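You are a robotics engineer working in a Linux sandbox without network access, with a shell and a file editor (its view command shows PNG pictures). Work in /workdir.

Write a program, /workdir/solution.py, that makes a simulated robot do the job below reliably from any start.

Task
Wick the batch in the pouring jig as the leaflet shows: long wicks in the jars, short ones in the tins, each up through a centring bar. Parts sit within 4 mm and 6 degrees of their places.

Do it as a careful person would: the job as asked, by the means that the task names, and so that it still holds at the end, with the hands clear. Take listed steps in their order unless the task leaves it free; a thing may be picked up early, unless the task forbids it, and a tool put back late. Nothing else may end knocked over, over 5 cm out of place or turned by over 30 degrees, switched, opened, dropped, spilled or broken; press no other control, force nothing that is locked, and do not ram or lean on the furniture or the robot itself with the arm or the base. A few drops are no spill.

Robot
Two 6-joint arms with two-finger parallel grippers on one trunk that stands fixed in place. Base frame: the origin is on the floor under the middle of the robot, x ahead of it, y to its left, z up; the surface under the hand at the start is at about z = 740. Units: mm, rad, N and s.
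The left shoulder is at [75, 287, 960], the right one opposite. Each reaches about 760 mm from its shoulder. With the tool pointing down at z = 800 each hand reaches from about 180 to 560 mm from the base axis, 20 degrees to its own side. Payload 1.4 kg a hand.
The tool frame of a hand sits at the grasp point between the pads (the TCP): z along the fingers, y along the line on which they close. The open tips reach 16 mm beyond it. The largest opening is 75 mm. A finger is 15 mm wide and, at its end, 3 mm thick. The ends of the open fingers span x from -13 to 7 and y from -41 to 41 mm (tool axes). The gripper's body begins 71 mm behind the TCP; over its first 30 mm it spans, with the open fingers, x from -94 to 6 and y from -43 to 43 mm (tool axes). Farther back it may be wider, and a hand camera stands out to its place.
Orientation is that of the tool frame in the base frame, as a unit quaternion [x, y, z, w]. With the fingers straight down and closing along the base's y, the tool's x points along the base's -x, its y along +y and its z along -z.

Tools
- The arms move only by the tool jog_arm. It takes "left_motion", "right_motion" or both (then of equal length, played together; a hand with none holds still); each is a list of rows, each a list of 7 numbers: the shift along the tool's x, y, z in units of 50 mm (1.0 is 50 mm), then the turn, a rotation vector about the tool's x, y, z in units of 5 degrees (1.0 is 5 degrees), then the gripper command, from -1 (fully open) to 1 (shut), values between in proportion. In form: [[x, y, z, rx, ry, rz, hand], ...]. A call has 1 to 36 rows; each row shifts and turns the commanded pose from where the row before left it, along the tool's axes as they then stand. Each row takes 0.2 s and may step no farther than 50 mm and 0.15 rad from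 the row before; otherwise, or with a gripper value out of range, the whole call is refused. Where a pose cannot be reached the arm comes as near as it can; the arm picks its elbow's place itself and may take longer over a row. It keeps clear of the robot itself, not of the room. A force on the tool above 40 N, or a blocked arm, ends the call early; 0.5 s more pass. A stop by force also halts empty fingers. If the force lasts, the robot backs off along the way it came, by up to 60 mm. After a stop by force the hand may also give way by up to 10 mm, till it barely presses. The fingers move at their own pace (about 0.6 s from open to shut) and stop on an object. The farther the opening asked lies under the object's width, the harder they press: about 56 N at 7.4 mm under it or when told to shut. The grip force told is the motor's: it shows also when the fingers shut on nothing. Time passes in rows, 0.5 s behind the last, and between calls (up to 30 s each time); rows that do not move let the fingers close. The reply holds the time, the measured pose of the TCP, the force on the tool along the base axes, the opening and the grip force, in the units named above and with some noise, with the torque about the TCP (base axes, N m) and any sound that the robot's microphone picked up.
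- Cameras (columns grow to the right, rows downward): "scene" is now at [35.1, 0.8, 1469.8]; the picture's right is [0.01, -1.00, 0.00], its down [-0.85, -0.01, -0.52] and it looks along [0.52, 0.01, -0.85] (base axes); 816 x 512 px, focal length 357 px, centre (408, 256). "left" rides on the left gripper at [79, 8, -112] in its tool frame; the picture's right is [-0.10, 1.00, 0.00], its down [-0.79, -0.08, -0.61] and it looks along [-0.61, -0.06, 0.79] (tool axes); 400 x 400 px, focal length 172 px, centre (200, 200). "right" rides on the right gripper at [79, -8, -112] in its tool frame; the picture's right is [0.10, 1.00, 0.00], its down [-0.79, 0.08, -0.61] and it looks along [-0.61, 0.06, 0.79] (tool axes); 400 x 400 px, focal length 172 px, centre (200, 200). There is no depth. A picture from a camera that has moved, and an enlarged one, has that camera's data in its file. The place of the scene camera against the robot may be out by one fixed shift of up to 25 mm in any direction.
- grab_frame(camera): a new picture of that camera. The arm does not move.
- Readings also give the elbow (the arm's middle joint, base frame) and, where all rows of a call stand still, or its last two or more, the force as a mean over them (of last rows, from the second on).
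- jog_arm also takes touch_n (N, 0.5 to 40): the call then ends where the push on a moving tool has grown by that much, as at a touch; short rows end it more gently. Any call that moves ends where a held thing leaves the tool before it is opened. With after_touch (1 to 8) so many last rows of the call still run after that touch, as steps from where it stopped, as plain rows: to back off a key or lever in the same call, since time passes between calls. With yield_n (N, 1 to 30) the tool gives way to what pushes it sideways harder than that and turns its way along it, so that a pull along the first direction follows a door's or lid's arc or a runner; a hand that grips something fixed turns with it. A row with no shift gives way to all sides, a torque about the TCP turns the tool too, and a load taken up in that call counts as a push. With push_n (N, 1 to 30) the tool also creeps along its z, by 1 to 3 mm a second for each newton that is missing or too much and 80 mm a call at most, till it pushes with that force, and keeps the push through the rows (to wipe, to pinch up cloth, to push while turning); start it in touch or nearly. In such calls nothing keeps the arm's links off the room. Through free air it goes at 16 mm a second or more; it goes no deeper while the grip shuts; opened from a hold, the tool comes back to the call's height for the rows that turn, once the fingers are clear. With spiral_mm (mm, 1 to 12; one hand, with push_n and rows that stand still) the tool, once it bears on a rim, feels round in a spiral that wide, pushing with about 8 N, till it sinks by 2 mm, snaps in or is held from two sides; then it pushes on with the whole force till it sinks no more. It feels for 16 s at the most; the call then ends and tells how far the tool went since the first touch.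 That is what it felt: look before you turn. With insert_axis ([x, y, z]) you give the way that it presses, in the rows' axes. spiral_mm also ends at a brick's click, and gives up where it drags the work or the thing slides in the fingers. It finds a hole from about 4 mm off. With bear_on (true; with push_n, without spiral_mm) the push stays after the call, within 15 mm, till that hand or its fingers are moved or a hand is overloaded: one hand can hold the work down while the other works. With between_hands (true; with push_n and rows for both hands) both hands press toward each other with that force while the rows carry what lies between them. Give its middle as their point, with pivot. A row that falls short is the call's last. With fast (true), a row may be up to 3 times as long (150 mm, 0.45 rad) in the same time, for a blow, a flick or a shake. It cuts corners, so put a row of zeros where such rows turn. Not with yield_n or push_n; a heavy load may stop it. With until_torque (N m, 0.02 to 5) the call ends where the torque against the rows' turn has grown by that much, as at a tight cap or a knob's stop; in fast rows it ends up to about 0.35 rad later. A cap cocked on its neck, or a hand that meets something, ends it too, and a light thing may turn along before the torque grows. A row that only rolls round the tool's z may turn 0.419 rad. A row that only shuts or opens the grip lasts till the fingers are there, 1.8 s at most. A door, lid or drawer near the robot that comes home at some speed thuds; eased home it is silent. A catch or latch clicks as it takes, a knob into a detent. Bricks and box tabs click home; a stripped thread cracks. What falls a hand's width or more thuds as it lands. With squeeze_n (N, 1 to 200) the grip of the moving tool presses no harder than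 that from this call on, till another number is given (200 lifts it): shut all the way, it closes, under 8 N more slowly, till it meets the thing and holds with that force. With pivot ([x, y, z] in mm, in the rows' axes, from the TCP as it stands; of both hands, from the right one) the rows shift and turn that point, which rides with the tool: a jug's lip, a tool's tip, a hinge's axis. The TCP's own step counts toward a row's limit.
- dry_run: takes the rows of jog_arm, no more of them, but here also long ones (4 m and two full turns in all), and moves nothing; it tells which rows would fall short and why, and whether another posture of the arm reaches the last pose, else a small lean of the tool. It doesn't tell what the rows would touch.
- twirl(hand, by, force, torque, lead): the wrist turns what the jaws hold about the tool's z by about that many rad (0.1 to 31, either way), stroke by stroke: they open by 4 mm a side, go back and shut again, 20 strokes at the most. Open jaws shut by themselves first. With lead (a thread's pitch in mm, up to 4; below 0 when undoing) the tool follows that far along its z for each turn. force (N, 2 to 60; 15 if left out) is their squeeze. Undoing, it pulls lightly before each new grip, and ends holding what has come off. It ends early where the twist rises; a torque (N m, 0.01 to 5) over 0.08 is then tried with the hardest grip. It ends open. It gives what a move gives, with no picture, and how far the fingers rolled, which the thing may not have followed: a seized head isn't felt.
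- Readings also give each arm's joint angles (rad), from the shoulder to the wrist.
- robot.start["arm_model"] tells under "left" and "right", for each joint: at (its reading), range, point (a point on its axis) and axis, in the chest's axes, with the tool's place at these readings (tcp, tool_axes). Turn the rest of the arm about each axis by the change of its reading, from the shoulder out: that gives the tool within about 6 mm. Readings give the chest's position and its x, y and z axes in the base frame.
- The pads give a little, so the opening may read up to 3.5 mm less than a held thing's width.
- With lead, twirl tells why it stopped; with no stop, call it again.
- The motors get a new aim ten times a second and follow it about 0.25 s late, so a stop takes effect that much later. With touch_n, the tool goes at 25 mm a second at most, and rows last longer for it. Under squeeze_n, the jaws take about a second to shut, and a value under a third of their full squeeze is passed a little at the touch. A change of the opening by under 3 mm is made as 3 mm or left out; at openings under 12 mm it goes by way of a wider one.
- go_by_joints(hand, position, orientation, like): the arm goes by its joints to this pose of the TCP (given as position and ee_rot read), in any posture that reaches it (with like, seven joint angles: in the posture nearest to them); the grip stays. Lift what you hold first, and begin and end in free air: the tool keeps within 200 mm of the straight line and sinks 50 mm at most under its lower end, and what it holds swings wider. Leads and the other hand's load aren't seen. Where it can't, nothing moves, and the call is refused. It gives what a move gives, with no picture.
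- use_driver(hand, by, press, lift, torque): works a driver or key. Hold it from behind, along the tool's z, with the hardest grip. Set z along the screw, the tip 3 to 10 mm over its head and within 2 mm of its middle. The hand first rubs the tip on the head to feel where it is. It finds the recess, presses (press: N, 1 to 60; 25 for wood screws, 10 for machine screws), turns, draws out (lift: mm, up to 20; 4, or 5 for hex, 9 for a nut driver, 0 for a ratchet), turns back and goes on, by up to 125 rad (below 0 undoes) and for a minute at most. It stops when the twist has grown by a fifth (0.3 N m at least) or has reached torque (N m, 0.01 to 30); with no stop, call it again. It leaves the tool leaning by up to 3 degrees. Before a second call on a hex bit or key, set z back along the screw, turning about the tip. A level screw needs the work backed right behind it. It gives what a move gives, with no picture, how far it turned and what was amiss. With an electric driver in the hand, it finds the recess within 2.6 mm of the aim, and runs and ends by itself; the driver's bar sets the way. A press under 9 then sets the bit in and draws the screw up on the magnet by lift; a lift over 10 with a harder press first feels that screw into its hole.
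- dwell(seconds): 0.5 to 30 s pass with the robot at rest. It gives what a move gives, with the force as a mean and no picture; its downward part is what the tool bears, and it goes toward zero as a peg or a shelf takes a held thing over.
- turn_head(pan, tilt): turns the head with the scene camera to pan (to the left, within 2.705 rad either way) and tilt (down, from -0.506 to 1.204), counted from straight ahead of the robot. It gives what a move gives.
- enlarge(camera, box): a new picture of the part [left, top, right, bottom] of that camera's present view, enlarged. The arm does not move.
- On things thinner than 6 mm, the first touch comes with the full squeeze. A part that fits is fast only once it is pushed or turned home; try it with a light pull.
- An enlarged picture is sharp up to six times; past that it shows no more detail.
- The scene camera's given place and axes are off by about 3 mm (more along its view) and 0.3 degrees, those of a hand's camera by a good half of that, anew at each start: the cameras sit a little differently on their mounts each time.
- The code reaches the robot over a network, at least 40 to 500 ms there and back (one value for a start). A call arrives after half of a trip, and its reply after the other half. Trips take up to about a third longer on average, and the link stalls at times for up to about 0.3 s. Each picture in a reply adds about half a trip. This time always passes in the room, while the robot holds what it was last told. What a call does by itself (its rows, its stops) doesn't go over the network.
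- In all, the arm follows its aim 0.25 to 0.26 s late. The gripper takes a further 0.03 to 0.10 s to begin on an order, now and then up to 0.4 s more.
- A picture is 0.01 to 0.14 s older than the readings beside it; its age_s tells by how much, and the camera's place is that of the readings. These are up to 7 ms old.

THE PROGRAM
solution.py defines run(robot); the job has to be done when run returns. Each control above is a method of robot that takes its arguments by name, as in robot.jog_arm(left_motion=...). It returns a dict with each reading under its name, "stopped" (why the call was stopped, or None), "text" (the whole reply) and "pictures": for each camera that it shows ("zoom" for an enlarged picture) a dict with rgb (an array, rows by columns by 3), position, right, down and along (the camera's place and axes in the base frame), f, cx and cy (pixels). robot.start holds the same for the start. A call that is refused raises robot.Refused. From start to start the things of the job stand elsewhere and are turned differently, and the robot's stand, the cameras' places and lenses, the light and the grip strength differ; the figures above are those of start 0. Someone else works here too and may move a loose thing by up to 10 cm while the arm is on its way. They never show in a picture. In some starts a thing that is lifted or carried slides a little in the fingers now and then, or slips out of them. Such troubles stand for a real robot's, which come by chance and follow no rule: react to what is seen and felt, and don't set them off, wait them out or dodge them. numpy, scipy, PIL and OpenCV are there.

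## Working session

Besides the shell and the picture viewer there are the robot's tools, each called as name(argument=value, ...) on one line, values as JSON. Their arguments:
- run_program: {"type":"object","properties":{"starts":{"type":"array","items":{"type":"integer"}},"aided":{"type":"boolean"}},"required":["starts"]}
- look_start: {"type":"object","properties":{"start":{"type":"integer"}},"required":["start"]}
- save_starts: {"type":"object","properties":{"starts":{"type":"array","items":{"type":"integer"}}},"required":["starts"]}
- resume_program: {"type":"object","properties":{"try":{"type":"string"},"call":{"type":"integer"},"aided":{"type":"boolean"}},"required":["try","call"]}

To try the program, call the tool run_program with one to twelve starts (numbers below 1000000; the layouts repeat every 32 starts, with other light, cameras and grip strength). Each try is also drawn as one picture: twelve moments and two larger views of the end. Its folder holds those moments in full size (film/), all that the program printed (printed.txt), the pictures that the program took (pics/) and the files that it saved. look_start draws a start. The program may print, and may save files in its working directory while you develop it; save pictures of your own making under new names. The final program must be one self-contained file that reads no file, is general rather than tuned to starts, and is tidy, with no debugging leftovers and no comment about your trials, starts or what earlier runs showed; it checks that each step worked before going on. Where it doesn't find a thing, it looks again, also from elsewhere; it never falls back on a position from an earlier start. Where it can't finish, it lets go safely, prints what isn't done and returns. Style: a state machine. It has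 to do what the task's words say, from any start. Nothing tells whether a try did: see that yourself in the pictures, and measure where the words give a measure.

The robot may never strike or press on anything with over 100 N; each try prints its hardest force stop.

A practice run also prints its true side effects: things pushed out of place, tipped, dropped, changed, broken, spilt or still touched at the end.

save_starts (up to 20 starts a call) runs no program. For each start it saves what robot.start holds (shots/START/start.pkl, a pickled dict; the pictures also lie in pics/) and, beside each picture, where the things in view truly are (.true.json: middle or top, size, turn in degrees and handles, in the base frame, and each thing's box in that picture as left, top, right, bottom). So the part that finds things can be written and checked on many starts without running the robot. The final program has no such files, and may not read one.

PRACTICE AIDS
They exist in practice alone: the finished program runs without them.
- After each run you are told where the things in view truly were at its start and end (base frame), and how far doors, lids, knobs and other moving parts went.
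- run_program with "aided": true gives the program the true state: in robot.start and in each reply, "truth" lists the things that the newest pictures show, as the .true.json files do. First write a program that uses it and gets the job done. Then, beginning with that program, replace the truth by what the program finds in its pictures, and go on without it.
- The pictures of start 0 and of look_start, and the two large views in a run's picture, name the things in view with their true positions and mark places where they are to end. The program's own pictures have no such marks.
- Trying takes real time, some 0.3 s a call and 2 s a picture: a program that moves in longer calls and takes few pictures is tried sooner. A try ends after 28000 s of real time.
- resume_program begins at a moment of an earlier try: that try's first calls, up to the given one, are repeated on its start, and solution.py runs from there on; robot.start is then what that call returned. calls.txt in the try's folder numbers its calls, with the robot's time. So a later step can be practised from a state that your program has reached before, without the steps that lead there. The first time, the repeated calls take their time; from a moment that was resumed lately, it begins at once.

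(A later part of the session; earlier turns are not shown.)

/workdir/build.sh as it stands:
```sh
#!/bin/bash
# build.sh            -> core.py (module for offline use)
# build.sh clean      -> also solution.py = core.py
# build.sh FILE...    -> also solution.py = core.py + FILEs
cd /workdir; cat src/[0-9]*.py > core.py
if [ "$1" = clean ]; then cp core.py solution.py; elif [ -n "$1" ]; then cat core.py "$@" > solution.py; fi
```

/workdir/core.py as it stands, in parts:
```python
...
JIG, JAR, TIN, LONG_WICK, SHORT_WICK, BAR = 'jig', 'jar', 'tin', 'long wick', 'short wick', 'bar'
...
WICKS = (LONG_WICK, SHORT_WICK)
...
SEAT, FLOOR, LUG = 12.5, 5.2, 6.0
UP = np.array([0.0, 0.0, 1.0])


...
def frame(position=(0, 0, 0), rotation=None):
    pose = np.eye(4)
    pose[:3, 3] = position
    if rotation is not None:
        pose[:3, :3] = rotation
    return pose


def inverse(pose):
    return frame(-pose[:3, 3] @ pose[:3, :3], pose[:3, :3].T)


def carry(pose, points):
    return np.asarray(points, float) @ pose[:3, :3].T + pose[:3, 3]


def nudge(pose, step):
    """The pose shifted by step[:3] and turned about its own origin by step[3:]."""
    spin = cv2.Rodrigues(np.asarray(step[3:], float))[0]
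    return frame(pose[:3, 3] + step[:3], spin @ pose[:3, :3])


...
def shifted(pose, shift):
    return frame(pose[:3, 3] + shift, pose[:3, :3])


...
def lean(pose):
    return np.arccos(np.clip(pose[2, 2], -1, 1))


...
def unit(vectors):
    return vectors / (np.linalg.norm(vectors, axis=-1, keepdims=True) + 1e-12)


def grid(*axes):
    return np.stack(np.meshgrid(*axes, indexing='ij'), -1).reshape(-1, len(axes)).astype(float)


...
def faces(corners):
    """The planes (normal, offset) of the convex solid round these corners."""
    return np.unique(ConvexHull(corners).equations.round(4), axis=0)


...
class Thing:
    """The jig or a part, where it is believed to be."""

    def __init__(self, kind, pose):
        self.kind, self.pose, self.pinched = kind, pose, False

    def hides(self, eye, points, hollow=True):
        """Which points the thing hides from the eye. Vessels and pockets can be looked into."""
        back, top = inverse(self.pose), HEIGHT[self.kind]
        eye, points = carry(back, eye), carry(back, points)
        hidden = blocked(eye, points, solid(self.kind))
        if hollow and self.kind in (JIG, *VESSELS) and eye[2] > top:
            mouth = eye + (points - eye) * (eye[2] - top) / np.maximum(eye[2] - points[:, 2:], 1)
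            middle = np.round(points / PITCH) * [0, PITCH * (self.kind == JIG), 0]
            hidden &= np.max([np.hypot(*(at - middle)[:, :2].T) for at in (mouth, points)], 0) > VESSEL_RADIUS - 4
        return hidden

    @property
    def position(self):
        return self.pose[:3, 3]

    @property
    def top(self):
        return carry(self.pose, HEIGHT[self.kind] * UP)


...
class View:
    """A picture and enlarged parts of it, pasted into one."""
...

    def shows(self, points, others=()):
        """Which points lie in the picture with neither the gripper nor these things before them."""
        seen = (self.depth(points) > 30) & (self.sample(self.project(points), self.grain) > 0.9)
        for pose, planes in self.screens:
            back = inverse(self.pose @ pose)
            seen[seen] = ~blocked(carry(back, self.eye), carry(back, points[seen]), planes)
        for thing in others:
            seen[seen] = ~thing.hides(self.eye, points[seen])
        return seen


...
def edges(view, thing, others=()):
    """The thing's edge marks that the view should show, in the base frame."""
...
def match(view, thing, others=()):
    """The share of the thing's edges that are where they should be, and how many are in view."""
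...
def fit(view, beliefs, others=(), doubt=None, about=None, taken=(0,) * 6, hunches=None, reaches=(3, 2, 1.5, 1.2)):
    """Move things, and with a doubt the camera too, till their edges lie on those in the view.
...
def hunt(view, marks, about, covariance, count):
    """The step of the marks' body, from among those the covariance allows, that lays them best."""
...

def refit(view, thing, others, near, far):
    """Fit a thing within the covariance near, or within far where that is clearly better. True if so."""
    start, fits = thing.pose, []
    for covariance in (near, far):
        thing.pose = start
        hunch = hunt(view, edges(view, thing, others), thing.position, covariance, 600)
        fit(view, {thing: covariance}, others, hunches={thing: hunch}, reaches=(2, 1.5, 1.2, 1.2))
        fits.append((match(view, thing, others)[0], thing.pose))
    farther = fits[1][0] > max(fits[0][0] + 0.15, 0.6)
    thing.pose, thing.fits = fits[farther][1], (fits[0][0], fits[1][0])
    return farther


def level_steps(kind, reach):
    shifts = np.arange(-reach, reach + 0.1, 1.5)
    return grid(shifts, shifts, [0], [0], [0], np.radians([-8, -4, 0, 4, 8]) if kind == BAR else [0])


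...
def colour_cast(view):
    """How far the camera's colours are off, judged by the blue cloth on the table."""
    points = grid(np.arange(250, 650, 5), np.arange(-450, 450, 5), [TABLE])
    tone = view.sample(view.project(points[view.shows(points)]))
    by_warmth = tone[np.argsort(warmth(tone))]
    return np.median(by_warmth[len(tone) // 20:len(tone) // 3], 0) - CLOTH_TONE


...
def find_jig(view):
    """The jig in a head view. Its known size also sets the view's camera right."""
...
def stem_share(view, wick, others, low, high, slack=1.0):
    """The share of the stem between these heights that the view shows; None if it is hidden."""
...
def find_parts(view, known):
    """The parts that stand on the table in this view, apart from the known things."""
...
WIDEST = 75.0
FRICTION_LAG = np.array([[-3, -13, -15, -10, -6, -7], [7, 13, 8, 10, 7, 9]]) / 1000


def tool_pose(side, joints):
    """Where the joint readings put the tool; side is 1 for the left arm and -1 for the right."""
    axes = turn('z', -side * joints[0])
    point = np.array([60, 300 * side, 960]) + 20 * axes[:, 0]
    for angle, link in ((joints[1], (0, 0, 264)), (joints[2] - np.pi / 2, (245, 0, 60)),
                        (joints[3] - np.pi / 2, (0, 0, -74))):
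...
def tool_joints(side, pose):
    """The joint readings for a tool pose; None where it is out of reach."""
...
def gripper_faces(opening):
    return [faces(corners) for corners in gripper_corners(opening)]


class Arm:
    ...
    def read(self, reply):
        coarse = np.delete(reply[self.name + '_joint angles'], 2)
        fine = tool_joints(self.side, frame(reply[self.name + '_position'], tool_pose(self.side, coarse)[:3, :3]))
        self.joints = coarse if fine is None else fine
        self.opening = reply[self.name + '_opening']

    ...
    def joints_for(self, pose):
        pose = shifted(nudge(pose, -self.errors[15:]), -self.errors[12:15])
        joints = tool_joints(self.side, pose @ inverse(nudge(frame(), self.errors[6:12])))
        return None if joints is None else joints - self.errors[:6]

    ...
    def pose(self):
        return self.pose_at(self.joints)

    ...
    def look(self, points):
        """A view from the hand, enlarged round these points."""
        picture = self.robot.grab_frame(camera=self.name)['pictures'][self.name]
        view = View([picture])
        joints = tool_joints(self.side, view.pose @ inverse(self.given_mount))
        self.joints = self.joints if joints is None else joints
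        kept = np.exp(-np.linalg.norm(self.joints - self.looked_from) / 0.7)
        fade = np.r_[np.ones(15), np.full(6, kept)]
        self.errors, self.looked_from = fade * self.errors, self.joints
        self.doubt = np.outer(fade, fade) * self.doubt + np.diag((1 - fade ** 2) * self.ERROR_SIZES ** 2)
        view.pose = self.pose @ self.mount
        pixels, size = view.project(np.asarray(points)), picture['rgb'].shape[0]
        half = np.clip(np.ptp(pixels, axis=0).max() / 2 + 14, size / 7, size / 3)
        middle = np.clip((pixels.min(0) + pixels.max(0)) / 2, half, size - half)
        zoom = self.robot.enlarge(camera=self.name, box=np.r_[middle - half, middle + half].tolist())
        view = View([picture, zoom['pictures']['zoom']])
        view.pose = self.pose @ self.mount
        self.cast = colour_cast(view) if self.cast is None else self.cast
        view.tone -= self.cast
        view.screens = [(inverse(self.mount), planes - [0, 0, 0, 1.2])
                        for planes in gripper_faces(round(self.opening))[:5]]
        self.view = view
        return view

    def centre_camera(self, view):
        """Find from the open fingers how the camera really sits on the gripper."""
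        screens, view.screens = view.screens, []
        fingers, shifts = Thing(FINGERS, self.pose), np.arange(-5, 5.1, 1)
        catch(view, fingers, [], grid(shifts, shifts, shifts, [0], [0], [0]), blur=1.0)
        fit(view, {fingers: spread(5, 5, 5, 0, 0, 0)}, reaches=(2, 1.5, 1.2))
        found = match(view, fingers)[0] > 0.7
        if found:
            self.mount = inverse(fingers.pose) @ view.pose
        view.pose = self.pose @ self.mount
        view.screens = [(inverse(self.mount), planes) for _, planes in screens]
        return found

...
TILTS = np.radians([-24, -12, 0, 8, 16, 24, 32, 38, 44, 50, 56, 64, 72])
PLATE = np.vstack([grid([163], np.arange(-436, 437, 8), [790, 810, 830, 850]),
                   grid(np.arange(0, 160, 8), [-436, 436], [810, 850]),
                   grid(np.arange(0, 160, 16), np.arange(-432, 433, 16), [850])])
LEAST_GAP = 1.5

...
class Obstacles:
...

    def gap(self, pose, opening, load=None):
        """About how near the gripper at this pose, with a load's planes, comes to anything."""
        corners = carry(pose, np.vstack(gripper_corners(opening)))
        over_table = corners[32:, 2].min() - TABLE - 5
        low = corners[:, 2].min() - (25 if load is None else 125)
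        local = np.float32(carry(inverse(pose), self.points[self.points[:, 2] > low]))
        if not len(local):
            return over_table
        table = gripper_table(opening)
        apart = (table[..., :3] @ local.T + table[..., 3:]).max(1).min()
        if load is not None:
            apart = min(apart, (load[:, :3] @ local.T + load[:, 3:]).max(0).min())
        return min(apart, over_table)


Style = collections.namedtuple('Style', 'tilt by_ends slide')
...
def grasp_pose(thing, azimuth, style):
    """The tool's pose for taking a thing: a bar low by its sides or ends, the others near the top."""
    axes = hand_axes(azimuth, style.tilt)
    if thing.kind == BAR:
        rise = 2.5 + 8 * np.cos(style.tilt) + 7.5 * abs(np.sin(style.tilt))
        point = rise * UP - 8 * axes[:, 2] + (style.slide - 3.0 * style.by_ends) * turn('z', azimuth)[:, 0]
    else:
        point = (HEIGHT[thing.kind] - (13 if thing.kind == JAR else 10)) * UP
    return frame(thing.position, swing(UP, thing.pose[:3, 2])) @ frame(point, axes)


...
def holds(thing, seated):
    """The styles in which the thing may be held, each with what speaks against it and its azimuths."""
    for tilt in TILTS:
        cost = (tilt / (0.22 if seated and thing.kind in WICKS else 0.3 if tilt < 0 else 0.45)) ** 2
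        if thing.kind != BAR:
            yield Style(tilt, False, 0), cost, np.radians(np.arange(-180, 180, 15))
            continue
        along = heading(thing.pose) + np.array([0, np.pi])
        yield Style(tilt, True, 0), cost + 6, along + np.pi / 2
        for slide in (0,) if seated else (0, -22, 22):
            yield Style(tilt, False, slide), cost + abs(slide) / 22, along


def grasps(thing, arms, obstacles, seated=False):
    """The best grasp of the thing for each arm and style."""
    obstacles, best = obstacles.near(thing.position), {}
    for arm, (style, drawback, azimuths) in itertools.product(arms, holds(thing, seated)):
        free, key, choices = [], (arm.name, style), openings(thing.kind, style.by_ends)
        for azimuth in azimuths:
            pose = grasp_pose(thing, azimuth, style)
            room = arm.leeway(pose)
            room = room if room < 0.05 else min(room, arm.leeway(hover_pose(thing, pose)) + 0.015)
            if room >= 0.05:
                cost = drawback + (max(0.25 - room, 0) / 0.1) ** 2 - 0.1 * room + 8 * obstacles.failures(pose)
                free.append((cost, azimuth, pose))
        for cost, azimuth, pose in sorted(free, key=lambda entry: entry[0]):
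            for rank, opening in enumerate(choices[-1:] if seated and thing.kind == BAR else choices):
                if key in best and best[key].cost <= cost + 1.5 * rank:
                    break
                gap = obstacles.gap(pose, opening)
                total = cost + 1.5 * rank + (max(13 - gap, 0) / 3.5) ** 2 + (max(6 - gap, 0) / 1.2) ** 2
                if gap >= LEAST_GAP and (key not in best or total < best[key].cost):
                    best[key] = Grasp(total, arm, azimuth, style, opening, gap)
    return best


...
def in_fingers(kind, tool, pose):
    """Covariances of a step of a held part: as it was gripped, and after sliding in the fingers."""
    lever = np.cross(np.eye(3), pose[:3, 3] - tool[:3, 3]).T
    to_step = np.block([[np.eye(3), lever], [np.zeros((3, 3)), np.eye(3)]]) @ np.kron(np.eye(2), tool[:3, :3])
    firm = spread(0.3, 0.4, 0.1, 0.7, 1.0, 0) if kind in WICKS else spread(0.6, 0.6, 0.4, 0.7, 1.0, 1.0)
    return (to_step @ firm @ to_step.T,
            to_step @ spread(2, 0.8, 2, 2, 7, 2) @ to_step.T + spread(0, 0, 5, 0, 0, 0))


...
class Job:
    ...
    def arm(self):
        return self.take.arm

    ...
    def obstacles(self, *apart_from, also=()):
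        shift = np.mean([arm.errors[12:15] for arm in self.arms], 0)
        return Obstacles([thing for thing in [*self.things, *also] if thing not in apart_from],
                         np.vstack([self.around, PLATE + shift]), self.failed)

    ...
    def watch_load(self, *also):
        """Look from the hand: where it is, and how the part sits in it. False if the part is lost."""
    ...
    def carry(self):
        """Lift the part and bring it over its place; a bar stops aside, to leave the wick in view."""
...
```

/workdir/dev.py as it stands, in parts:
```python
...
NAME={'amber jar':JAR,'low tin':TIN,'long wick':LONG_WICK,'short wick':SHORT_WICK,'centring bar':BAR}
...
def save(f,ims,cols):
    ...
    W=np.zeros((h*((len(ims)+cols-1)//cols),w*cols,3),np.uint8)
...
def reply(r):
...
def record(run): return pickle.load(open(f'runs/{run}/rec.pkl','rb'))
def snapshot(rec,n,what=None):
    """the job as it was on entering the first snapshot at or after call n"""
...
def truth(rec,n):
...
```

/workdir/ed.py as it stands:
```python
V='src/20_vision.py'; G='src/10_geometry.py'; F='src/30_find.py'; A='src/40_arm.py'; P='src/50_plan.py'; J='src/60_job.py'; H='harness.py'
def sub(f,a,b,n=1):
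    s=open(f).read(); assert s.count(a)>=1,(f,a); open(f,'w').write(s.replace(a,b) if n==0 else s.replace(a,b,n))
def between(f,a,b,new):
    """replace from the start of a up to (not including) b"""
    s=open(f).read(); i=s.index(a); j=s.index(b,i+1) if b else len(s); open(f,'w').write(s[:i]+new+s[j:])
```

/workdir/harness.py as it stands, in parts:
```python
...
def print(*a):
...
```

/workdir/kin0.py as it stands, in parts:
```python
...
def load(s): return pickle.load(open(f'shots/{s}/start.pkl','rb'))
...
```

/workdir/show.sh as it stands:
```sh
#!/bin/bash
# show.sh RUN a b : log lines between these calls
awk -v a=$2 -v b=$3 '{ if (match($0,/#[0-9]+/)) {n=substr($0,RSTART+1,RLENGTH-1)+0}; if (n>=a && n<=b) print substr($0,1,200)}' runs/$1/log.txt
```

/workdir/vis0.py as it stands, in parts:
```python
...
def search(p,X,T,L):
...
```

View /workdir/v/m.png

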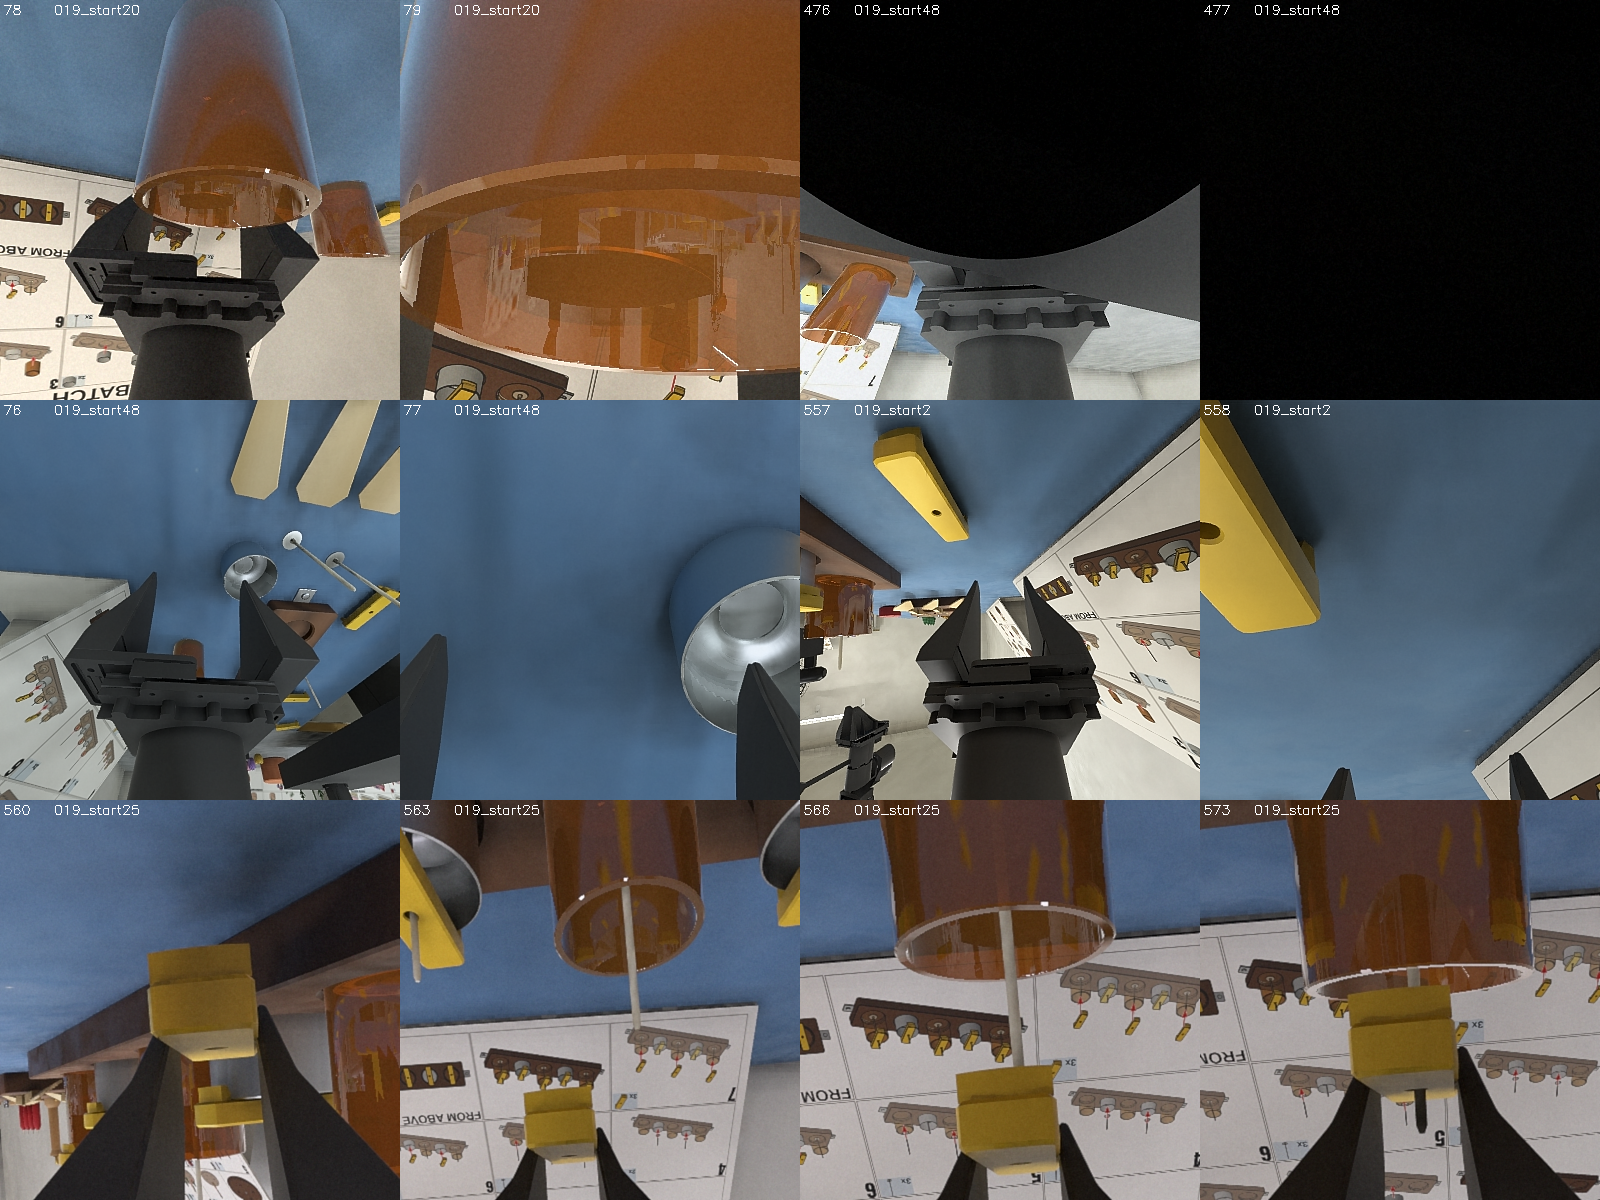

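```bash
cd /workdir; cat > e4.py <<'E'
from ed import *
# plate as a solid
sub(G,"UP = np.array([0.0, 0.0, 1.0])\n","UP = np.array([0.0, 0.0, 1.0])\n")
sub(A,"""FRICTION_LAG = np.array([[-3, -13, -15, -10, -6, -7], [7, 13, 8, 10, 7, 9]]) / 1000
""","""FRICTION_LAG = np.array([[-3, -13, -15, -10, -6, -7], [7, 13, 8, 10, 7, 9]]) / 1000

# The plate that carries the arms overhangs the table's near edge.
PLATE_FACES = faces(grid([0, 166], [-440, 440], [788, 852]))
PLATE = np.vstack([grid([163], np.arange(-436, 437, 8), [790, 810, 830, 850]),
                   grid(np.arange(0, 160, 8), [-436, 436], [810, 850]),
                   grid(np.arange(0, 160, 16), np.arange(-432, 433, 16), [850])])
""")
between(P,"PLATE = np.vstack","LEAST_GAP","")
sub(A,"""        view = View([picture, zoom['pictures']['zoom']])
        view.pose = self.pose @ self.mount
        self.cast = colour_cast(view) if self.cast is None else self.cast
        view.tone -= self.cast
        view.screens = [(inverse(self.mount), planes - [0, 0, 0, 1.2])
                        for planes in gripper_faces(round(self.opening))[:5]]
        self.view = view
        return view
""","""        self.view = View([picture, zoom['pictures']['zoom']])
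        self.mount_view()
        self.cast = colour_cast(self.view) if self.cast is None else self.cast
        self.view.tone -= self.cast
        return self.view

    def mount_view(self):
        \"\"\"Put the last view where the camera is believed to be, behind the gripper and the plate.\"\"\"
        self.view.pose, self.view.screens = self.pose @ self.mount, []
        self.view.screen(frame(self.base), PLATE_FACES)
        for planes in gripper_faces(round(self.opening))[:5]:
            self.view.screen(self.pose, planes - [0, 0, 0, 1.2])
""")
sub(A,"""        screens, view.screens = view.screens, []
""","""        view.screens = []
""")
sub(A,"""        view.pose = self.pose @ self.mount
        view.screens = [(inverse(self.mount), planes) for _, planes in screens]
        return found
""","""        self.mount_view()
""")
sub(A,"""        found = match(view, fingers)[0] > 0.7
        if found:
""","""        if match(view, fingers)[0] > 0.7:
""")
sub(A,"""    @property
    def parked(self):""","""    @property
    def base(self):
        return self.errors[12:15]

    @property
    def parked(self):""")
sub(A,"pose = shifted(nudge(pose, -self.errors[15:]), -self.errors[12:15])","pose = shifted(nudge(pose, -self.errors[15:]), -self.base)")
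sub(V,"""    def shows(self, points, others=()):
        \"\"\"Which points lie in the picture with neither the gripper nor these things before them.\"\"\"""","""    def screen(self, pose, planes):
        \"\"\"Note a convex piece of the robot that stands in the view.\"\"\"
        self.screens.append((inverse(self.pose) @ pose, planes))

    def shows(self, points, others=()):
        \"\"\"Which points lie in the picture with neither the robot nor these things before them.\"\"\"""")
# refit with several covariances
between(V,"def refit(","def level_steps",'''def refit(view, thing, others, *covariances):
    """Fit a thing within the first of these covariances that no other clearly beats. Gives its index."""
    start, shares, poses = thing.pose, [], []
    for covariance in covariances:
        thing.pose = start
        hunch = hunt(view, edges(view, thing, others), thing.position, covariance, 600)
        fit(view, {thing: covariance}, others, hunches={thing: hunch}, reaches=(2, 1.5, 1.2, 1.2))
        shares.append(match(view, thing, others)[0])
        poses.append(thing.pose)
    chosen = np.argmax(np.array(shares) >= max(shares) - 0.15) if max(shares) > 0.6 else 0
    thing.pose, thing.fits = poses[chosen], (shares[0], shares[-1])
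    return chosen


''')
sub(J,"""    return (to_step @ firm @ to_step.T,
""","""    return (to_step @ firm @ to_step.T, 5 * to_step @ firm @ to_step.T,
""")
sub(J,"""as it was gripped, and after sliding in the fingers.""","""as it was gripped, roughly so, and after sliding in the fingers.""")
# planner
sub(P,"LEAST_GAP = 1.5","LEAST_GAP = -1.0")
sub(P,"""    def gap(self, pose, opening, load=None):""","""    def hide(self, eye, point):
        \"\"\"Whether something stands in the line of sight to the point.\"\"\"
        way, rays = unit(point - eye), self.points - eye
        along = np.clip(rays @ way, 0, np.linalg.norm(point - eye) - 25)
        return bool(np.any(np.linalg.norm(rays - along[:, None] * way, axis=1) < 12))

    def gap(self, pose, opening, load=None):""")
sub(P,"""                if gap >= LEAST_GAP and (key not in best or total < best[key].cost):
""","""                total += 5 * (not seated and obstacles.hide(carry(pose, arm.mount[:3, 3]), thing.top))
                if gap >= LEAST_GAP and (key not in best or total < best[key].cost):
""")
sub(P,"(style.slide - 3.0 * style.by_ends) * turn","style.slide * turn")
sub(P,"""        yield Style(tilt, True, 0), cost + 6, along + np.pi / 2
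""","""        for slide in (-3, -7):
            yield Style(tilt, True, slide), cost + 3 - slide, along + np.pi / 2
""")
sub(P,"""        cost = (tilt / (0.22 if seated and thing.kind in WICKS else 0.3 if tilt < 0 else 0.45)) ** 2
""","""        cost = (tilt / (0.22 if seated and thing.kind in WICKS else 0.3 if tilt < 0 else 0.45)) ** 2
        cost += (max(tilt - 0.6, 0) / 0.1) ** 2 * (seated and thing.kind == BAR)
""")
E
python3 e4.py; ./build.sh; cat > t34.py <<'E'
# replay watch_load calls of a run with the present code: RUN a b
from dev import *
import core
rec=record(sys.argv[1]); job,R,w=snapshot(rec,int(sys.argv[2]),'watch_load'); job.arms[0].view=None
first=job
for n,w,_ in rec[2]:
    if w=='watch_load' and int(sys.argv[2])<=n<=int(sys.argv[3]):
        job,R,_=snapshot(rec,n,'watch_load'); job.hold,job.firm_hold=first.hold,first.firm_hold
        job.watch_load(*([job.target] if job is not first and n>int(sys.argv[2])+1 else [])); first=job; p=job.part
        T=[t for t in truth(rec,R.n) if NAME.get(t['name'])==p.kind]; j=job.jig.position; M=frame([385+50*round((j[0]-385)/50),20+50*round((j[1]-20)/50),740])@inverse(job.jig.pose)
        c=carry(M,(p.position+p.top)/2); t=min(T,key=lambda t:np.linalg.norm(c-t['centre']))
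        print(R.n,job.hold[:3,3],job.hold[:3,2]*57.3,'fits %.2f %.2f'%p.fits,t['centre']-c,t['tilt'],'%.1f'%np.degrees(lean(p.pose)))
E
export OMP_NUM_THREADS=1 OPENBLAS_NUM_THREADS=1; python3 t34.py 019_start25 557 590; python3 t34.py 019_start48 495 520; grep -h "CHOOSE bar" runs/019_*/log.txt | awk '{for(i=1;i<=NF;i++) if($i=="tilt") print $(i+1)}' | sort -n | uniq -c
```

```text
560 [11.85  0.06 16.3 ] [-44.12  -0.04 -36.56] fits 0.88 1.00 [-1.19  0.92  0.6 ] 0 0.8
563 [16.71 -0.13 16.35] [-48.81   0.28 -30.02] fits 0.68 1.00 [ 0.94 -0.04  4.05] 1 8.3
566 [16.55 -0.14 16.5 ] [-48.56   0.31 -30.41] fits 1.00 1.00 [-0.1  -0.56  4.34] 7 0.4
573 [16.45 -0.13 16.58] [-48.36   0.27 -30.74] fits 0.76 1.00 [-0.36 -0.27  4.39] 7 0.7
585 [16.54 -0.15 16.4 ] [-48.65   0.31 -30.27] fits 0.96 0.96 [ 0.6  -0.54  4.11] 8 0.8
588 [16.68 -0.05 16.35] [-48.79   0.09 -30.05] fits 1.00 0.92 [ 0.11 -0.73  3.75] 7 0.6
591 [16.51  0.28 16.31] [-48.72  -0.27 -30.15] fits 1.00 0.88 [-0.4  -0.26  4.25] 7 1.1
501 [ 4.44 -0.04 19.27] [-15.81  -0.16 -55.08] fits 1.00 1.00 [-0.41  0.39  0.08] 1 0.6
504 [ 5.64  0.18 20.07] [-13.56  -0.33 -55.67] fits 0.60 0.96 [ 0.14 -0.01  0.18] 3 2.0
507 [ 5.56  0.16 20.19] [-13.38  -0.35 -55.72] fits 1.00 1.00 [0.02 0.05 0.17] 0 1.1
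513 [ 5.61  0.14 20.17] [-13.27  -0.36 -55.74] fits 1.00 1.00 [ 0.49 -0.35  0.36] 0 1.0
      5 -12
     38 0
      8 8
      8 16
      4 24
      1 32
      2 38
      1 44
      1 50
```

```bash
cd /workdir; cat > e4.py <<'E'
from ed import *
between(V,"def refit(","def level_steps",'''def refit(view, thing, others, *covariances):
    """Fit a thing within the first of these covariances that no other clearly beats. Gives its index."""
    start, matches, poses = thing.pose, [], []
    for covariance in covariances:
        thing.pose = start
        hunch = hunt(view, edges(view, thing, others), thing.position, covariance, 600)
        fit(view, {thing: covariance}, others, hunches={thing: hunch}, reaches=(2, 1.5, 1.2, 1.2))
        matches.append(match(view, thing, others))
        poses.append(thing.pose)
    best, count = max(matches)
    chosen = next(k for k, (share, _) in enumerate(matches) if best < 0.6 or share >= best - max(0.15, 9 / count))
    thing.pose, thing.fits = poses[chosen], (matches[0][0], matches[-1][0])
    return chosen


''')
E
python3 e4.py; ./build.sh; export OMP_NUM_THREADS=1 OPENBLAS_NUM_THREADS=1; sed -i 's/print(R.n,/print(R.n,match(job.arm.view,p,job.things)[1],/' t34.py; python3 t34.py 019_start25 557 590; python3 t34.py 019_start48 495 520;  ./show.sh 019_start13 285 345
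```

```text
560 48 [11.85  0.06 16.3 ] [-44.12  -0.04 -36.56] fits 0.88 1.00 [-1.19  0.92  0.6 ] 0 0.8
563 47 [11.87 -0.04 16.21] [-44.29  -0.04 -36.36] fits 0.68 1.00 [-0.98 -0.06  0.16] 1 0.6
566 47 [11.88 -0.04 16.22] [-44.27  -0.07 -36.38] fits 0.79 1.00 [-1.3  -0.57  0.3 ] 7 7.7
573 42 [11.98  0.04 16.29] [-44.15   0.05 -36.52] fits 0.86 1.00 [-1.49 -0.35  0.52] 7 7.8
585 48 [11.97 -0.01 16.23] [-44.36  -0.01 -36.27] fits 0.79 0.96 [-0.61 -0.68  0.2 ] 8 7.8
588 48 [11.71  0.07 16.19] [-44.22  -0.05 -36.44] fits 0.81 0.76 [-1.31 -0.84 -0.48] 7 7.3
591 48 [11.91 -0.04 16.24] [-44.29  -0.05 -36.35] fits 0.81 0.88 [-1.74  0.05  0.39] 7 6.8
501 52 [ 4.44 -0.04 19.27] [-15.81  -0.16 -55.08] fits 1.00 1.00 [-0.41  0.39  0.08] 1 0.6
504 54 [ 5.64  0.18 20.07] [-13.56  -0.33 -55.67] fits 0.60 0.96 [ 0.14 -0.01  0.18] 3 2.0
507 54 [ 5.56  0.16 20.19] [-13.38  -0.35 -55.72] fits 1.00 1.00 [0.02 0.05 0.17] 0 1.1
513 48 [ 5.61  0.14 20.17] [-13.27  -0.36 -55.74] fits 1.00 1.00 [ 0.49 -0.35  0.36] 0 1.0
  #286 load True s=0.96 loc [-0.6 -0.4 -0.4 -0.   0.1  0.1] | hold [-0.4  0.3 86.2] axis [  0.3  -0.2 -57.3] open 1.6 fits 0.96/0.96 true-est [-0.9  0.1  0.4] tilt 0/0.3
  #289 settle True n=3 from [-0.1 -0.3  1.9] to [-0.8 -0.1  0.  -0.   0.1  0.1]
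  #290 glide [-0.8  0.7 -0.5  0.   0.   0.1] F [-1.4 -0.2  0.8]
  #292 load True s=1.0 loc [ 0.8 -0.4  0.7  0.  -0.   0. ] | hold [-0.3  0.2 86.2] axis [  0.2  -0.1 -57.3] open 1.6 fits 1.00/1.00 true-est [-0.8 -0.   1.1] tilt 0/0.1
  #300 settle False n=8 from [-0.2  1.1  5.2] to [ 3.1  0.4 -0.   0.   0.3 -0.3]
>>> #300 Trying again: the long wick was caught on its way down
  #303 load True s=1.0 loc [-1.   1.7 -0.7  0.1  0.1  0.2] | hold [-0.4  0.3 86.2] axis [  0.3  -0.2 -57.3] open 1.6 fits 1.00/1.00 true-est [-0.2 -0.1  0.3] tilt 0/0.4
  #306 load True s=1.0 loc [-0.2  0.7 -0.2 -0.1  0.  -0. ] | hold [-0.3  0.2 86.2] axis [  0.2  -0.2 -57.3] open 1.6 fits 1.00/1.00 true-est [-1.2  0.1  0.4] tilt 0/0.2
  #309 load True s=1.0 loc [-0.3 -0.   0.1 -0.1 -0.   0.1] | hold [-0.4  0.3 86.2] axis [  0.3  -0.2 -57.3] open 1.6 fits 1.00/1.00 true-est [-0.5 -0.1  0.3] tilt 0/0.3
  #311 settle True n=2 from [ 0.8 -0.1  4.1] to [ 1.4  0.4 -0.3  0.  -0.1 -0.1]
  #312 glide [ 1.  -0.1  0.7  0.1 -0.1 -0.1] F [0.3 0.4 1.6]
  #314 load True s=1.0 loc [ 0.2  0.1  0.8  0.  -0.1  0.1] | hold [-0.2  0.2 86.2] axis [  0.2  -0.2 -57.3] open 1.6 fits 1.00/1.00 true-est [ 0.  -0.1  1.1] tilt 0/0.2
  #322 settle False n=8 from [1.1 0.2 6.2] to [ 1.5  2.6  0.9  0.1  0.  -0. ]
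>>> #322 Trying again: the long wick was caught on its way down
  #325 load True s=0.98 loc [ 0.5 -1.2 -0.6 -0.1 -0.1 -0.2] | hold [-0.5  0.3 86.2] axis [  0.3  -0.2 -57.3] open 1.6 fits 0.98/0.98 true-est [-0.1 -0.6 -0. ] tilt 0/0.3
  #328 load True s=0.98 loc [ 0.1 -0.1 -0.2 -0.1  0.1 -0.1] | hold [-0.4  0.2 86.2] axis [  0.3  -0.2 -57.3] open 1.6 fits 0.98/0.98 true-est [-0.6 -0.   0.4] tilt 1/0.7
  #331 load True s=0.96 loc [ 0.3 -0.3  0.7  0.  -0.   0. ] | hold [-0.4  0.2 86.2] axis [  0.3  -0.2 -57.3] open 1.6 fits 0.96/0.96 true-est [-1.1 -0.5  0.6] tilt 0/0.1
  #332 settle True n=1 from [-1.  -0.6  3.8] to [ 1.8  0.5 -0.1 -0.1  0.2  0.1]
  #333 glide [-0.1 -1.  -0.8  0.   0.1 -0.2] F [-0.9  0.3  1. ]
  #335 load True s=0.91 loc [-0.2  0.4  0.3  0.  -0.   0.2] | hold [-0.6  0.4 86.2] axis [  0.4  -0.3 -57.3] open 1.6 fits 0.91/0.94 true-est [-0.4  0.2  1.1] tilt 0/0.3
  #343 settle True n=8 from [-0.5 -0.   4.2] to [ 1.5 -0.1  0.5  0.2  0.1 -0.5]
  #344 glide [ 1.7  1.6  2.9  0.2 -0.3  0.2] F [-1.5 -1.1  2.4]
```

```bash
cd /workdir; cat > t35.py <<'E'
# joint readings through a stretch of calls, relative to the last, with the commanded aim
from dev import *
rec=record(sys.argv[1]); a,b=int(sys.argv[2]),int(sys.argv[3])
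job,R,w=snapshot(rec,a); print(R.n,w); arm=job.arm; side=arm.name
aim=tool_pose(arm.side,arm.aim); print('lag',arm.lag*1000); q0=arm.joints.copy(); p0=arm.pose[:3,3]; print(q0)
for n in range(R.n+1,b+1):
    nm,kw,r=rec[1][n-1]
    if nm!='jog_arm': continue
    for row in kw[side+'_motion']:
        aim=nudge(aim,np.r_[aim[:3,:3]@row[:3]*50,aim[:3,:3]@row[3:6]*np.radians(5)])
    arm.read(r); qa=tool_joints(arm.side,aim)
    print(n,'aim',np.round((qa-q0)*1000).astype(int),'q',np.round((arm.joints-q0)*1000,1),'lead',np.round((qa-arm.joints)*1000).astype(int),arm.pose[:3,3]-p0)
E
python3 t35.py 019_start13 290 300;  python3 t35.py 019_start13 312 322; python3 t35.py 019_start20 125 135; cat > t36.py <<'E'
import glob,re,numpy as np,collections
C=collections.Counter(); E=[]
for f in glob.glob(__import__('sys').argv[1]+'/log.txt'):
    for l in open(f):
        m=re.search(r'settle (\w+) n=(\d+) from \[(.*?)\] to \[(.*?)\]',l)
        if m:
            C[int(m.group(2))]+=1; e=np.array(m.group(4).split(),float)
            if int(m.group(2))>=8: E.append(np.hypot(*e[:2]))
print(sorted(C.items())); print(np.round(np.sort(E),1))
E
python3 t36.py 'runs/019_*'
```

```text
290 watch_load
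lag [[ -5.22 -17.37  -3.62  -9.57  -3.57  -5.39]
 [  8.48   9.25  13.29   1.47   6.38   5.05]]
[0.44 0.73 1.31 1.04 1.56 1.  ]
293 aim [-4 27 -7 -7 -4  2] q [-4.4 13.1  1.9 -5.   0.1 -0.4] lead [ 1 14 -9 -2 -4  2] [ 0.24 -1.95 -5.75]
294 aim [  5  27 -11  -7  -4   2] q [ 0.6 18.2 -4.2 -6.1  0.   0.6] lead [ 5  9 -7 -1 -4  1] [ 0.57  0.57 -6.5 ]
295 aim [-5 -2 11 -7 -4  2] q [-4.7 15.4  4.9 -9.3  0.1  1.3] lead [  0 -18   6   2  -4   1] [ 0.22 -2.05 -7.44]
296 aim [ 5 -7  2 -7 -4  2] q [-2.1 11.7  4.9 -7.5 -1.  -0.1] lead [  7 -19  -3   0  -3   2] [-0.44 -0.98 -5.86]
297 aim [ 5 -7 -2 -7 -4  2] q [ 1.1 12.1 -6.5 -2.6  0.1  1.1] lead [  4 -19   5  -5  -4   1] [ 0.99  0.97 -3.48]
298 aim [-5 23  7 -7 -4  2] q [-4.5 14.  -3.3 -3.7 -0.9 -0.5] lead [ 0  9 10 -4 -3  2] [ 1.24 -1.36 -4.91]
299 aim [ 5 24  7 -7 -4  2] q [ 0.1 16.9 -6.8  1.  -1.   2.1] lead [ 4  7 14 -8 -3  0] [-0.01  0.29 -5.15]
300 aim [ -5  25 -10  -7  -4   2] q [ -4.4  22.9 -17.5  -0.4  -0.9   1.6] lead [-1  2  7 -7 -3  0] [ 3.53 -0.17 -5.27]
312 watch_load
lag [[ -5.22 -17.36  -3.91 -10.16  -3.57  -5.39]
 [  8.48   9.25  12.9    1.98   6.38   5.05]]
[0.43 0.73 1.31 1.04 1.56 1.  ]
315 aim [ -1  29  -6 -10  -2   2] q [-0.1 23.  -3.5 -2.5  0.1  1.9] lead [-1  6 -3 -8 -2  0] [-0.63 -0.31 -8.45]
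316 aim [  8   3  -6 -10  -2   2] q [ 3.4 20.1 -7.4 -6.6  0.   2.4] lead [  5 -17   1  -4  -2   0] [ 0.89  2.04 -6.54]
317 aim [ -2  -1  12 -10  -2   2] q [ -1.4   9.5  10.  -12.5   0.   -1.4] lead [  0 -11   2   2  -2   4] [-0.64 -0.99 -6.29]
318 aim [  8  19   6 -10  -2   2] q [  3.6  10.3  13.  -11.2   0.    0.6] lead [ 5  9 -7  1 -2  2] [-2.79  0.35 -7.21]
319 aim [ -2  21  -1 -10  -2   2] q [ -1.7  10.2   6.3 -12.5   0.   -1.7] lead [ 0 11 -8  2 -2  4] [ 0.35 -0.69 -5.74]
320 aim [  8  23  18 -10  -2   2] q [ 3.4 17.1  4.6 -5.8  0.1  2.4] lead [ 5  6 14 -5 -2  0] [-2.29  0.55 -7.96]
321 aim [ -2   1  -2 -10  -2   2] q [-0.  14.5 -8.8 -0.7  2.1  2. ] lead [ -2 -14   7 -10  -4   0] [ 1.37  0.29 -3.94]
322 aim [  9  27   5 -10  -2   2] q [ 5.5 15.6 -3.5 -9.1  0.2  4.5] lead [ 4 11  8 -1 -2 -2] [ 0.41  2.81 -5.69]
125 watch_load
lag [[ -5.03 -16.77 -10.51 -14.47  -5.75  -5.71]
 [  3.91  10.34  11.14   8.26   6.73   5.  ]]
[0.96 0.81 1.46 0.3  1.79 0.34]
128 aim [ -6  18  -8 -20   7  -2] q [ -5.    7.5   3.4 -14.1  -0.6  -2.9] lead [ -1  10 -11  -6   7   1] [ 2.53  1.   -3.62]
129 aim [  0 -10  19 -20   7  -2] q [-2.4  7.6 -0.3 -8.8 -1.3 -2.1] lead [  2 -18  19 -11   8   0] [ 1.36  0.01 -3.01]
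130 aim [  0 -11  24 -20   7  -2] q [ 0.2  7.1 10.4 -9.9  1.  -1.6] lead [  0 -18  14 -10   6   0] [-1.35  2.18 -5.89]
131 aim [ -5 -11  -2 -20   7  -2] q [-3.4  7.7 -2.9 -7.7  4.3 -1.5] lead [ -1 -19   0 -12   2   0] [ 2.86  0.38 -2.23]
132 aim [  1 -11  13 -20   7  -2] q [ -1.8   6.7  -0.9 -12.2   1.   -3.5] lead [  3 -18  14  -8   6   2] [ 2.08 -0.81 -2.07]
133 aim [  1 -12  22 -20   7  -2] q [  0.2   6.7  12.6 -15.6   3.   -1.6] lead [  1 -19   9  -5   4   0] [-0.75  1.87 -5.83]
134 aim [ -4 -14   3 -20   7  -2] q [ -4.1   6.   12.  -17.    3.9  -2.1] lead [  0 -20  -9  -3   3   0] [ 1.52  2.83 -5.16]
135 aim [  1 -16   3 -20   7  -2] q [ -1.5   8.3   0.  -10.6   3.2  -1.3] lead [  3 -25   2 -10   4   0] [ 1.67  0.01 -3.22]
[(0, 200), (1, 134), (2, 89), (3, 55), (4, 47), (5, 24), (6, 24), (7, 15), (8, 61), (9, 1)]
[0.1 0.3 0.3 0.3 0.3 0.4 0.4 0.5 0.5 0.6 0.6 0.6 0.6 0.6 0.6 0.7 0.7 0.8
 0.9 0.9 0.9 1.  1.  1.  1.  1.  1.2 1.2 1.4 1.4 1.4 1.4 1.4 1.4 1.5 1.6
 1.6 1.6 1.7 1.8 1.9 1.9 1.9 2.1 2.1 2.1 2.1 2.2 2.3 2.4 2.4 2.5 2.5 2.5
 2.8 3.  3.  3.  3.1 3.2 3.9 4. ]
```

```bash
cd /workdir; cat > t37.py <<'E'
from dev import *
D=[]
for d in sorted(glob.glob('runs/019_*')):
    rec=record(d[5:])
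    for n0,w,_ in rec[2]:
        if w not in('watch_load','watch_part'): continue
        job,R,_=snapshot(rec,n0,w); arm=job.arm; side=arm.name
        if arm.aim is None: continue
        aim=tool_pose(arm.side,arm.aim); qa=arm.aim.copy(); first=True
        for nm,kw,r in rec[1][n0+2:]:
            if nm!='jog_arm' or isinstance(r,str) or r['stopped']: break
            rows=kw[side+'_motion']
            for row in rows: aim=nudge(aim,np.r_[aim[:3,:3]@row[:3]*50,aim[:3,:3]@row[3:6]*np.radians(5)])
            q0,a0=arm.joints.copy(),qa; arm.read(r); qa=tool_joints(arm.side,aim)
            if len(rows)==3 and not first: D.append(np.r_[qa-a0,qa-q0,arm.joints-q0,qa-arm.joints,arm.lag[0],arm.lag[1],a0-q0]*1000)
            first=False
D=np.array(D).reshape(-1,7,6); np.save('settle.npy',D); print(len(D))
E
python3 t37.py; cat > t38.py <<'E'
import numpy as np
np.set_printoptions(precision=1,suppress=True,linewidth=200)
D=np.load('settle.npy')
for j in range(3):
    da,lead0,dq,lead1,lo,hi,before=D[:,:,j].T
    print('joint',j,'lag tables',lo.mean().round(1),hi.mean().round(1),'still: dq sd',dq[np.abs(da)<.3].std().round(1))
    for s in (-1,1):
        m=s*da>0.5
        print('  dir',s,'n',m.sum(),'lead after (moved>1.5): %.1f +- %.1f'%(lead1[m&(s*dq>1.5)].mean(),lead1[m&(s*dq>1.5)].std()),'corr with table %.2f'%np.corrcoef(lead1[m&(s*dq>1.5)],(hi if s>0 else lo)[m&(s*dq>1.5)])[0,1])
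        for a,b in ((0,4),(4,7),(7,10),(10,13),(13,16),(16,20),(20,25),(25,40)):
            k=m&(s*lead0>=a)&(s*lead0<b)
            if k.sum()>5: print('     lead %d-%d n=%d move %.1f +- %.1f'%(a,b,k.sum(),(s*dq[k]).mean(),dq[k].std()))
E
python3 t38.py
```

```text
1141
joint 0 lag tables -4.5 4.6 still: dq sd 1.1
  dir -1 n 360 lead after (moved>1.5): -1.9 +- 2.3 corr with table 0.43
     lead 0-4 n=94 move 2.4 +- 1.4
     lead 4-7 n=202 move 3.3 +- 1.5
     lead 7-10 n=51 move 3.2 +- 2.0
     lead 10-13 n=7 move 4.0 +- 2.5
  dir 1 n 381 lead after (moved>1.5): 2.4 +- 2.5 corr with table 0.51
     lead 0-4 n=99 move 2.6 +- 1.2
     lead 4-7 n=188 move 3.0 +- 1.3
     lead 7-10 n=68 move 3.7 +- 1.6
     lead 10-13 n=17 move 2.8 +- 1.6
joint 1 lag tables -15.5 11.7 still: dq sd 3.1
  dir -1 n 674 lead after (moved>1.5): -16.1 +- 5.2 corr with table 0.50
     lead 7-10 n=7 move 1.0 +- 2.0
     lead 10-13 n=44 move 1.4 +- 2.5
     lead 13-16 n=99 move 2.1 +- 2.4
     lead 16-20 n=193 move 2.8 +- 3.0
     lead 20-25 n=205 move 3.6 +- 3.5
     lead 25-40 n=122 move 7.4 +- 4.9
  dir 1 n 282 lead after (moved>1.5): 10.4 +- 4.7 corr with table 0.49
     lead 4-7 n=8 move 1.8 +- 1.8
     lead 7-10 n=45 move 1.8 +- 2.2
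     lead 10-13 n=62 move 1.9 +- 2.0
     lead 13-16 n=72 move 2.7 +- 3.0
     lead 16-20 n=46 move 4.6 +- 4.6
     lead 20-25 n=30 move 6.3 +- 3.5
     lead 25-40 n=15 move 10.6 +- 4.9
joint 2 lag tables -11.6 7.3 still: dq sd 4.6
  dir -1 n 463 lead after (moved>1.5): -7.9 +- 8.7 corr with table 0.59
     lead 0-4 n=7 move 8.5 +- 8.6
     lead 4-7 n=28 move 3.9 +- 5.6
     lead 7-10 n=49 move 4.1 +- 6.7
     lead 10-13 n=94 move 4.9 +- 5.1
     lead 13-16 n=90 move 7.0 +- 6.3
     lead 16-20 n=79 move 7.4 +- 6.8
     lead 20-25 n=54 move 7.6 +- 6.6
     lead 25-40 n=58 move 9.0 +- 6.9
  dir 1 n 583 lead after (moved>1.5): 4.8 +- 8.7 corr with table 0.64
     lead 0-4 n=38 move 5.8 +- 5.7
     lead 4-7 n=57 move 4.2 +- 4.8
     lead 7-10 n=83 move 5.6 +- 6.0
     lead 10-13 n=101 move 7.3 +- 6.6
     lead 13-16 n=90 move 7.4 +- 7.7
     lead 16-20 n=79 move 9.0 +- 6.5
     lead 20-25 n=56 move 11.3 +- 7.5
     lead 25-40 n=51 move 14.5 +- 9.4
```

```bash
cd /workdir; cat > t39.py <<'E'
# margin of the long/short test in head views
from dev import *
S=[]
for d in sorted(glob.glob('runs/019_*')):
    rec=record(d[5:]); n=0
    while not (rec[1][n][0]=='enlarge' and rec[1][n][1]['camera']=='scene'): n+=1
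    v=View([reply(l[2])['pictures']['zoom'] for l in rec[1][n:n+6]]); v.tone-=colour_cast(v); jig=find_jig(v); F=find_parts(v,[jig])
    print(d,v.f,[(w.kind[0],stem_share(v,w,F+[jig],74,94)) for w in F if w.kind in WICKS])
E
export OMP_NUM_THREADS=1 OPENBLAS_NUM_THREADS=1; python3 t39.py
```

```text
runs/019_start13 1423.0 [('s', 0.0), ('s', 0.0), ('l', 1.0), ('l', 1.0), ('l', 1.0)]
runs/019_start14 1374.1 [('l', 1.0), ('s', 0.0), ('s', 0.0), ('l', 1.0), ('l', 1.0)]
runs/019_start15 1478.1 [('s', 0.0), ('l', 1.0), ('l', 1.0), ('s', 0.0), ('l', 1.0)]
runs/019_start17 1536.9 [('s', 0.0625), ('s', 0.0), ('l', 1.0), ('l', 1.0), ('l', 1.0)]
runs/019_start2 1361.7 [('s', 0.0625), ('s', 0.0), ('l', 1.0), ('l', 1.0), ('l', 1.0)]
runs/019_start20 1369.7 [('l', 1.0), ('s', 0.0), ('s', 0.0), ('l', 1.0), ('l', 1.0)]
runs/019_start23 1479.3 [('s', 0.0), ('s', 0.0), ('l', 1.0), ('l', 1.0), ('l', 1.0)]
runs/019_start24 1446.5 [('s', 0.0), ('s', 0.125), ('l', 1.0), ('l', 0.8125), ('l', 1.0)]
runs/019_start25 1429.6 [('s', 0.0), ('s', 0.0), ('l', 1.0), ('l', 1.0), ('l', 1.0)]
runs/019_start26 1370.2 [('s', 0.0), ('l', 1.0), ('l', 1.0), ('l', 1.0)]
runs/019_start48 1358.3 [('s', 0.125), ('s', 0.0), ('l', 1.0), ('l', 1.0), ('l', 1.0)]
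runs/019_start9 1386.8 [('s', 0.0), ('l', 1.0), ('l', 0.8125), ('s', 0.0), ('l', 1.0)]
```

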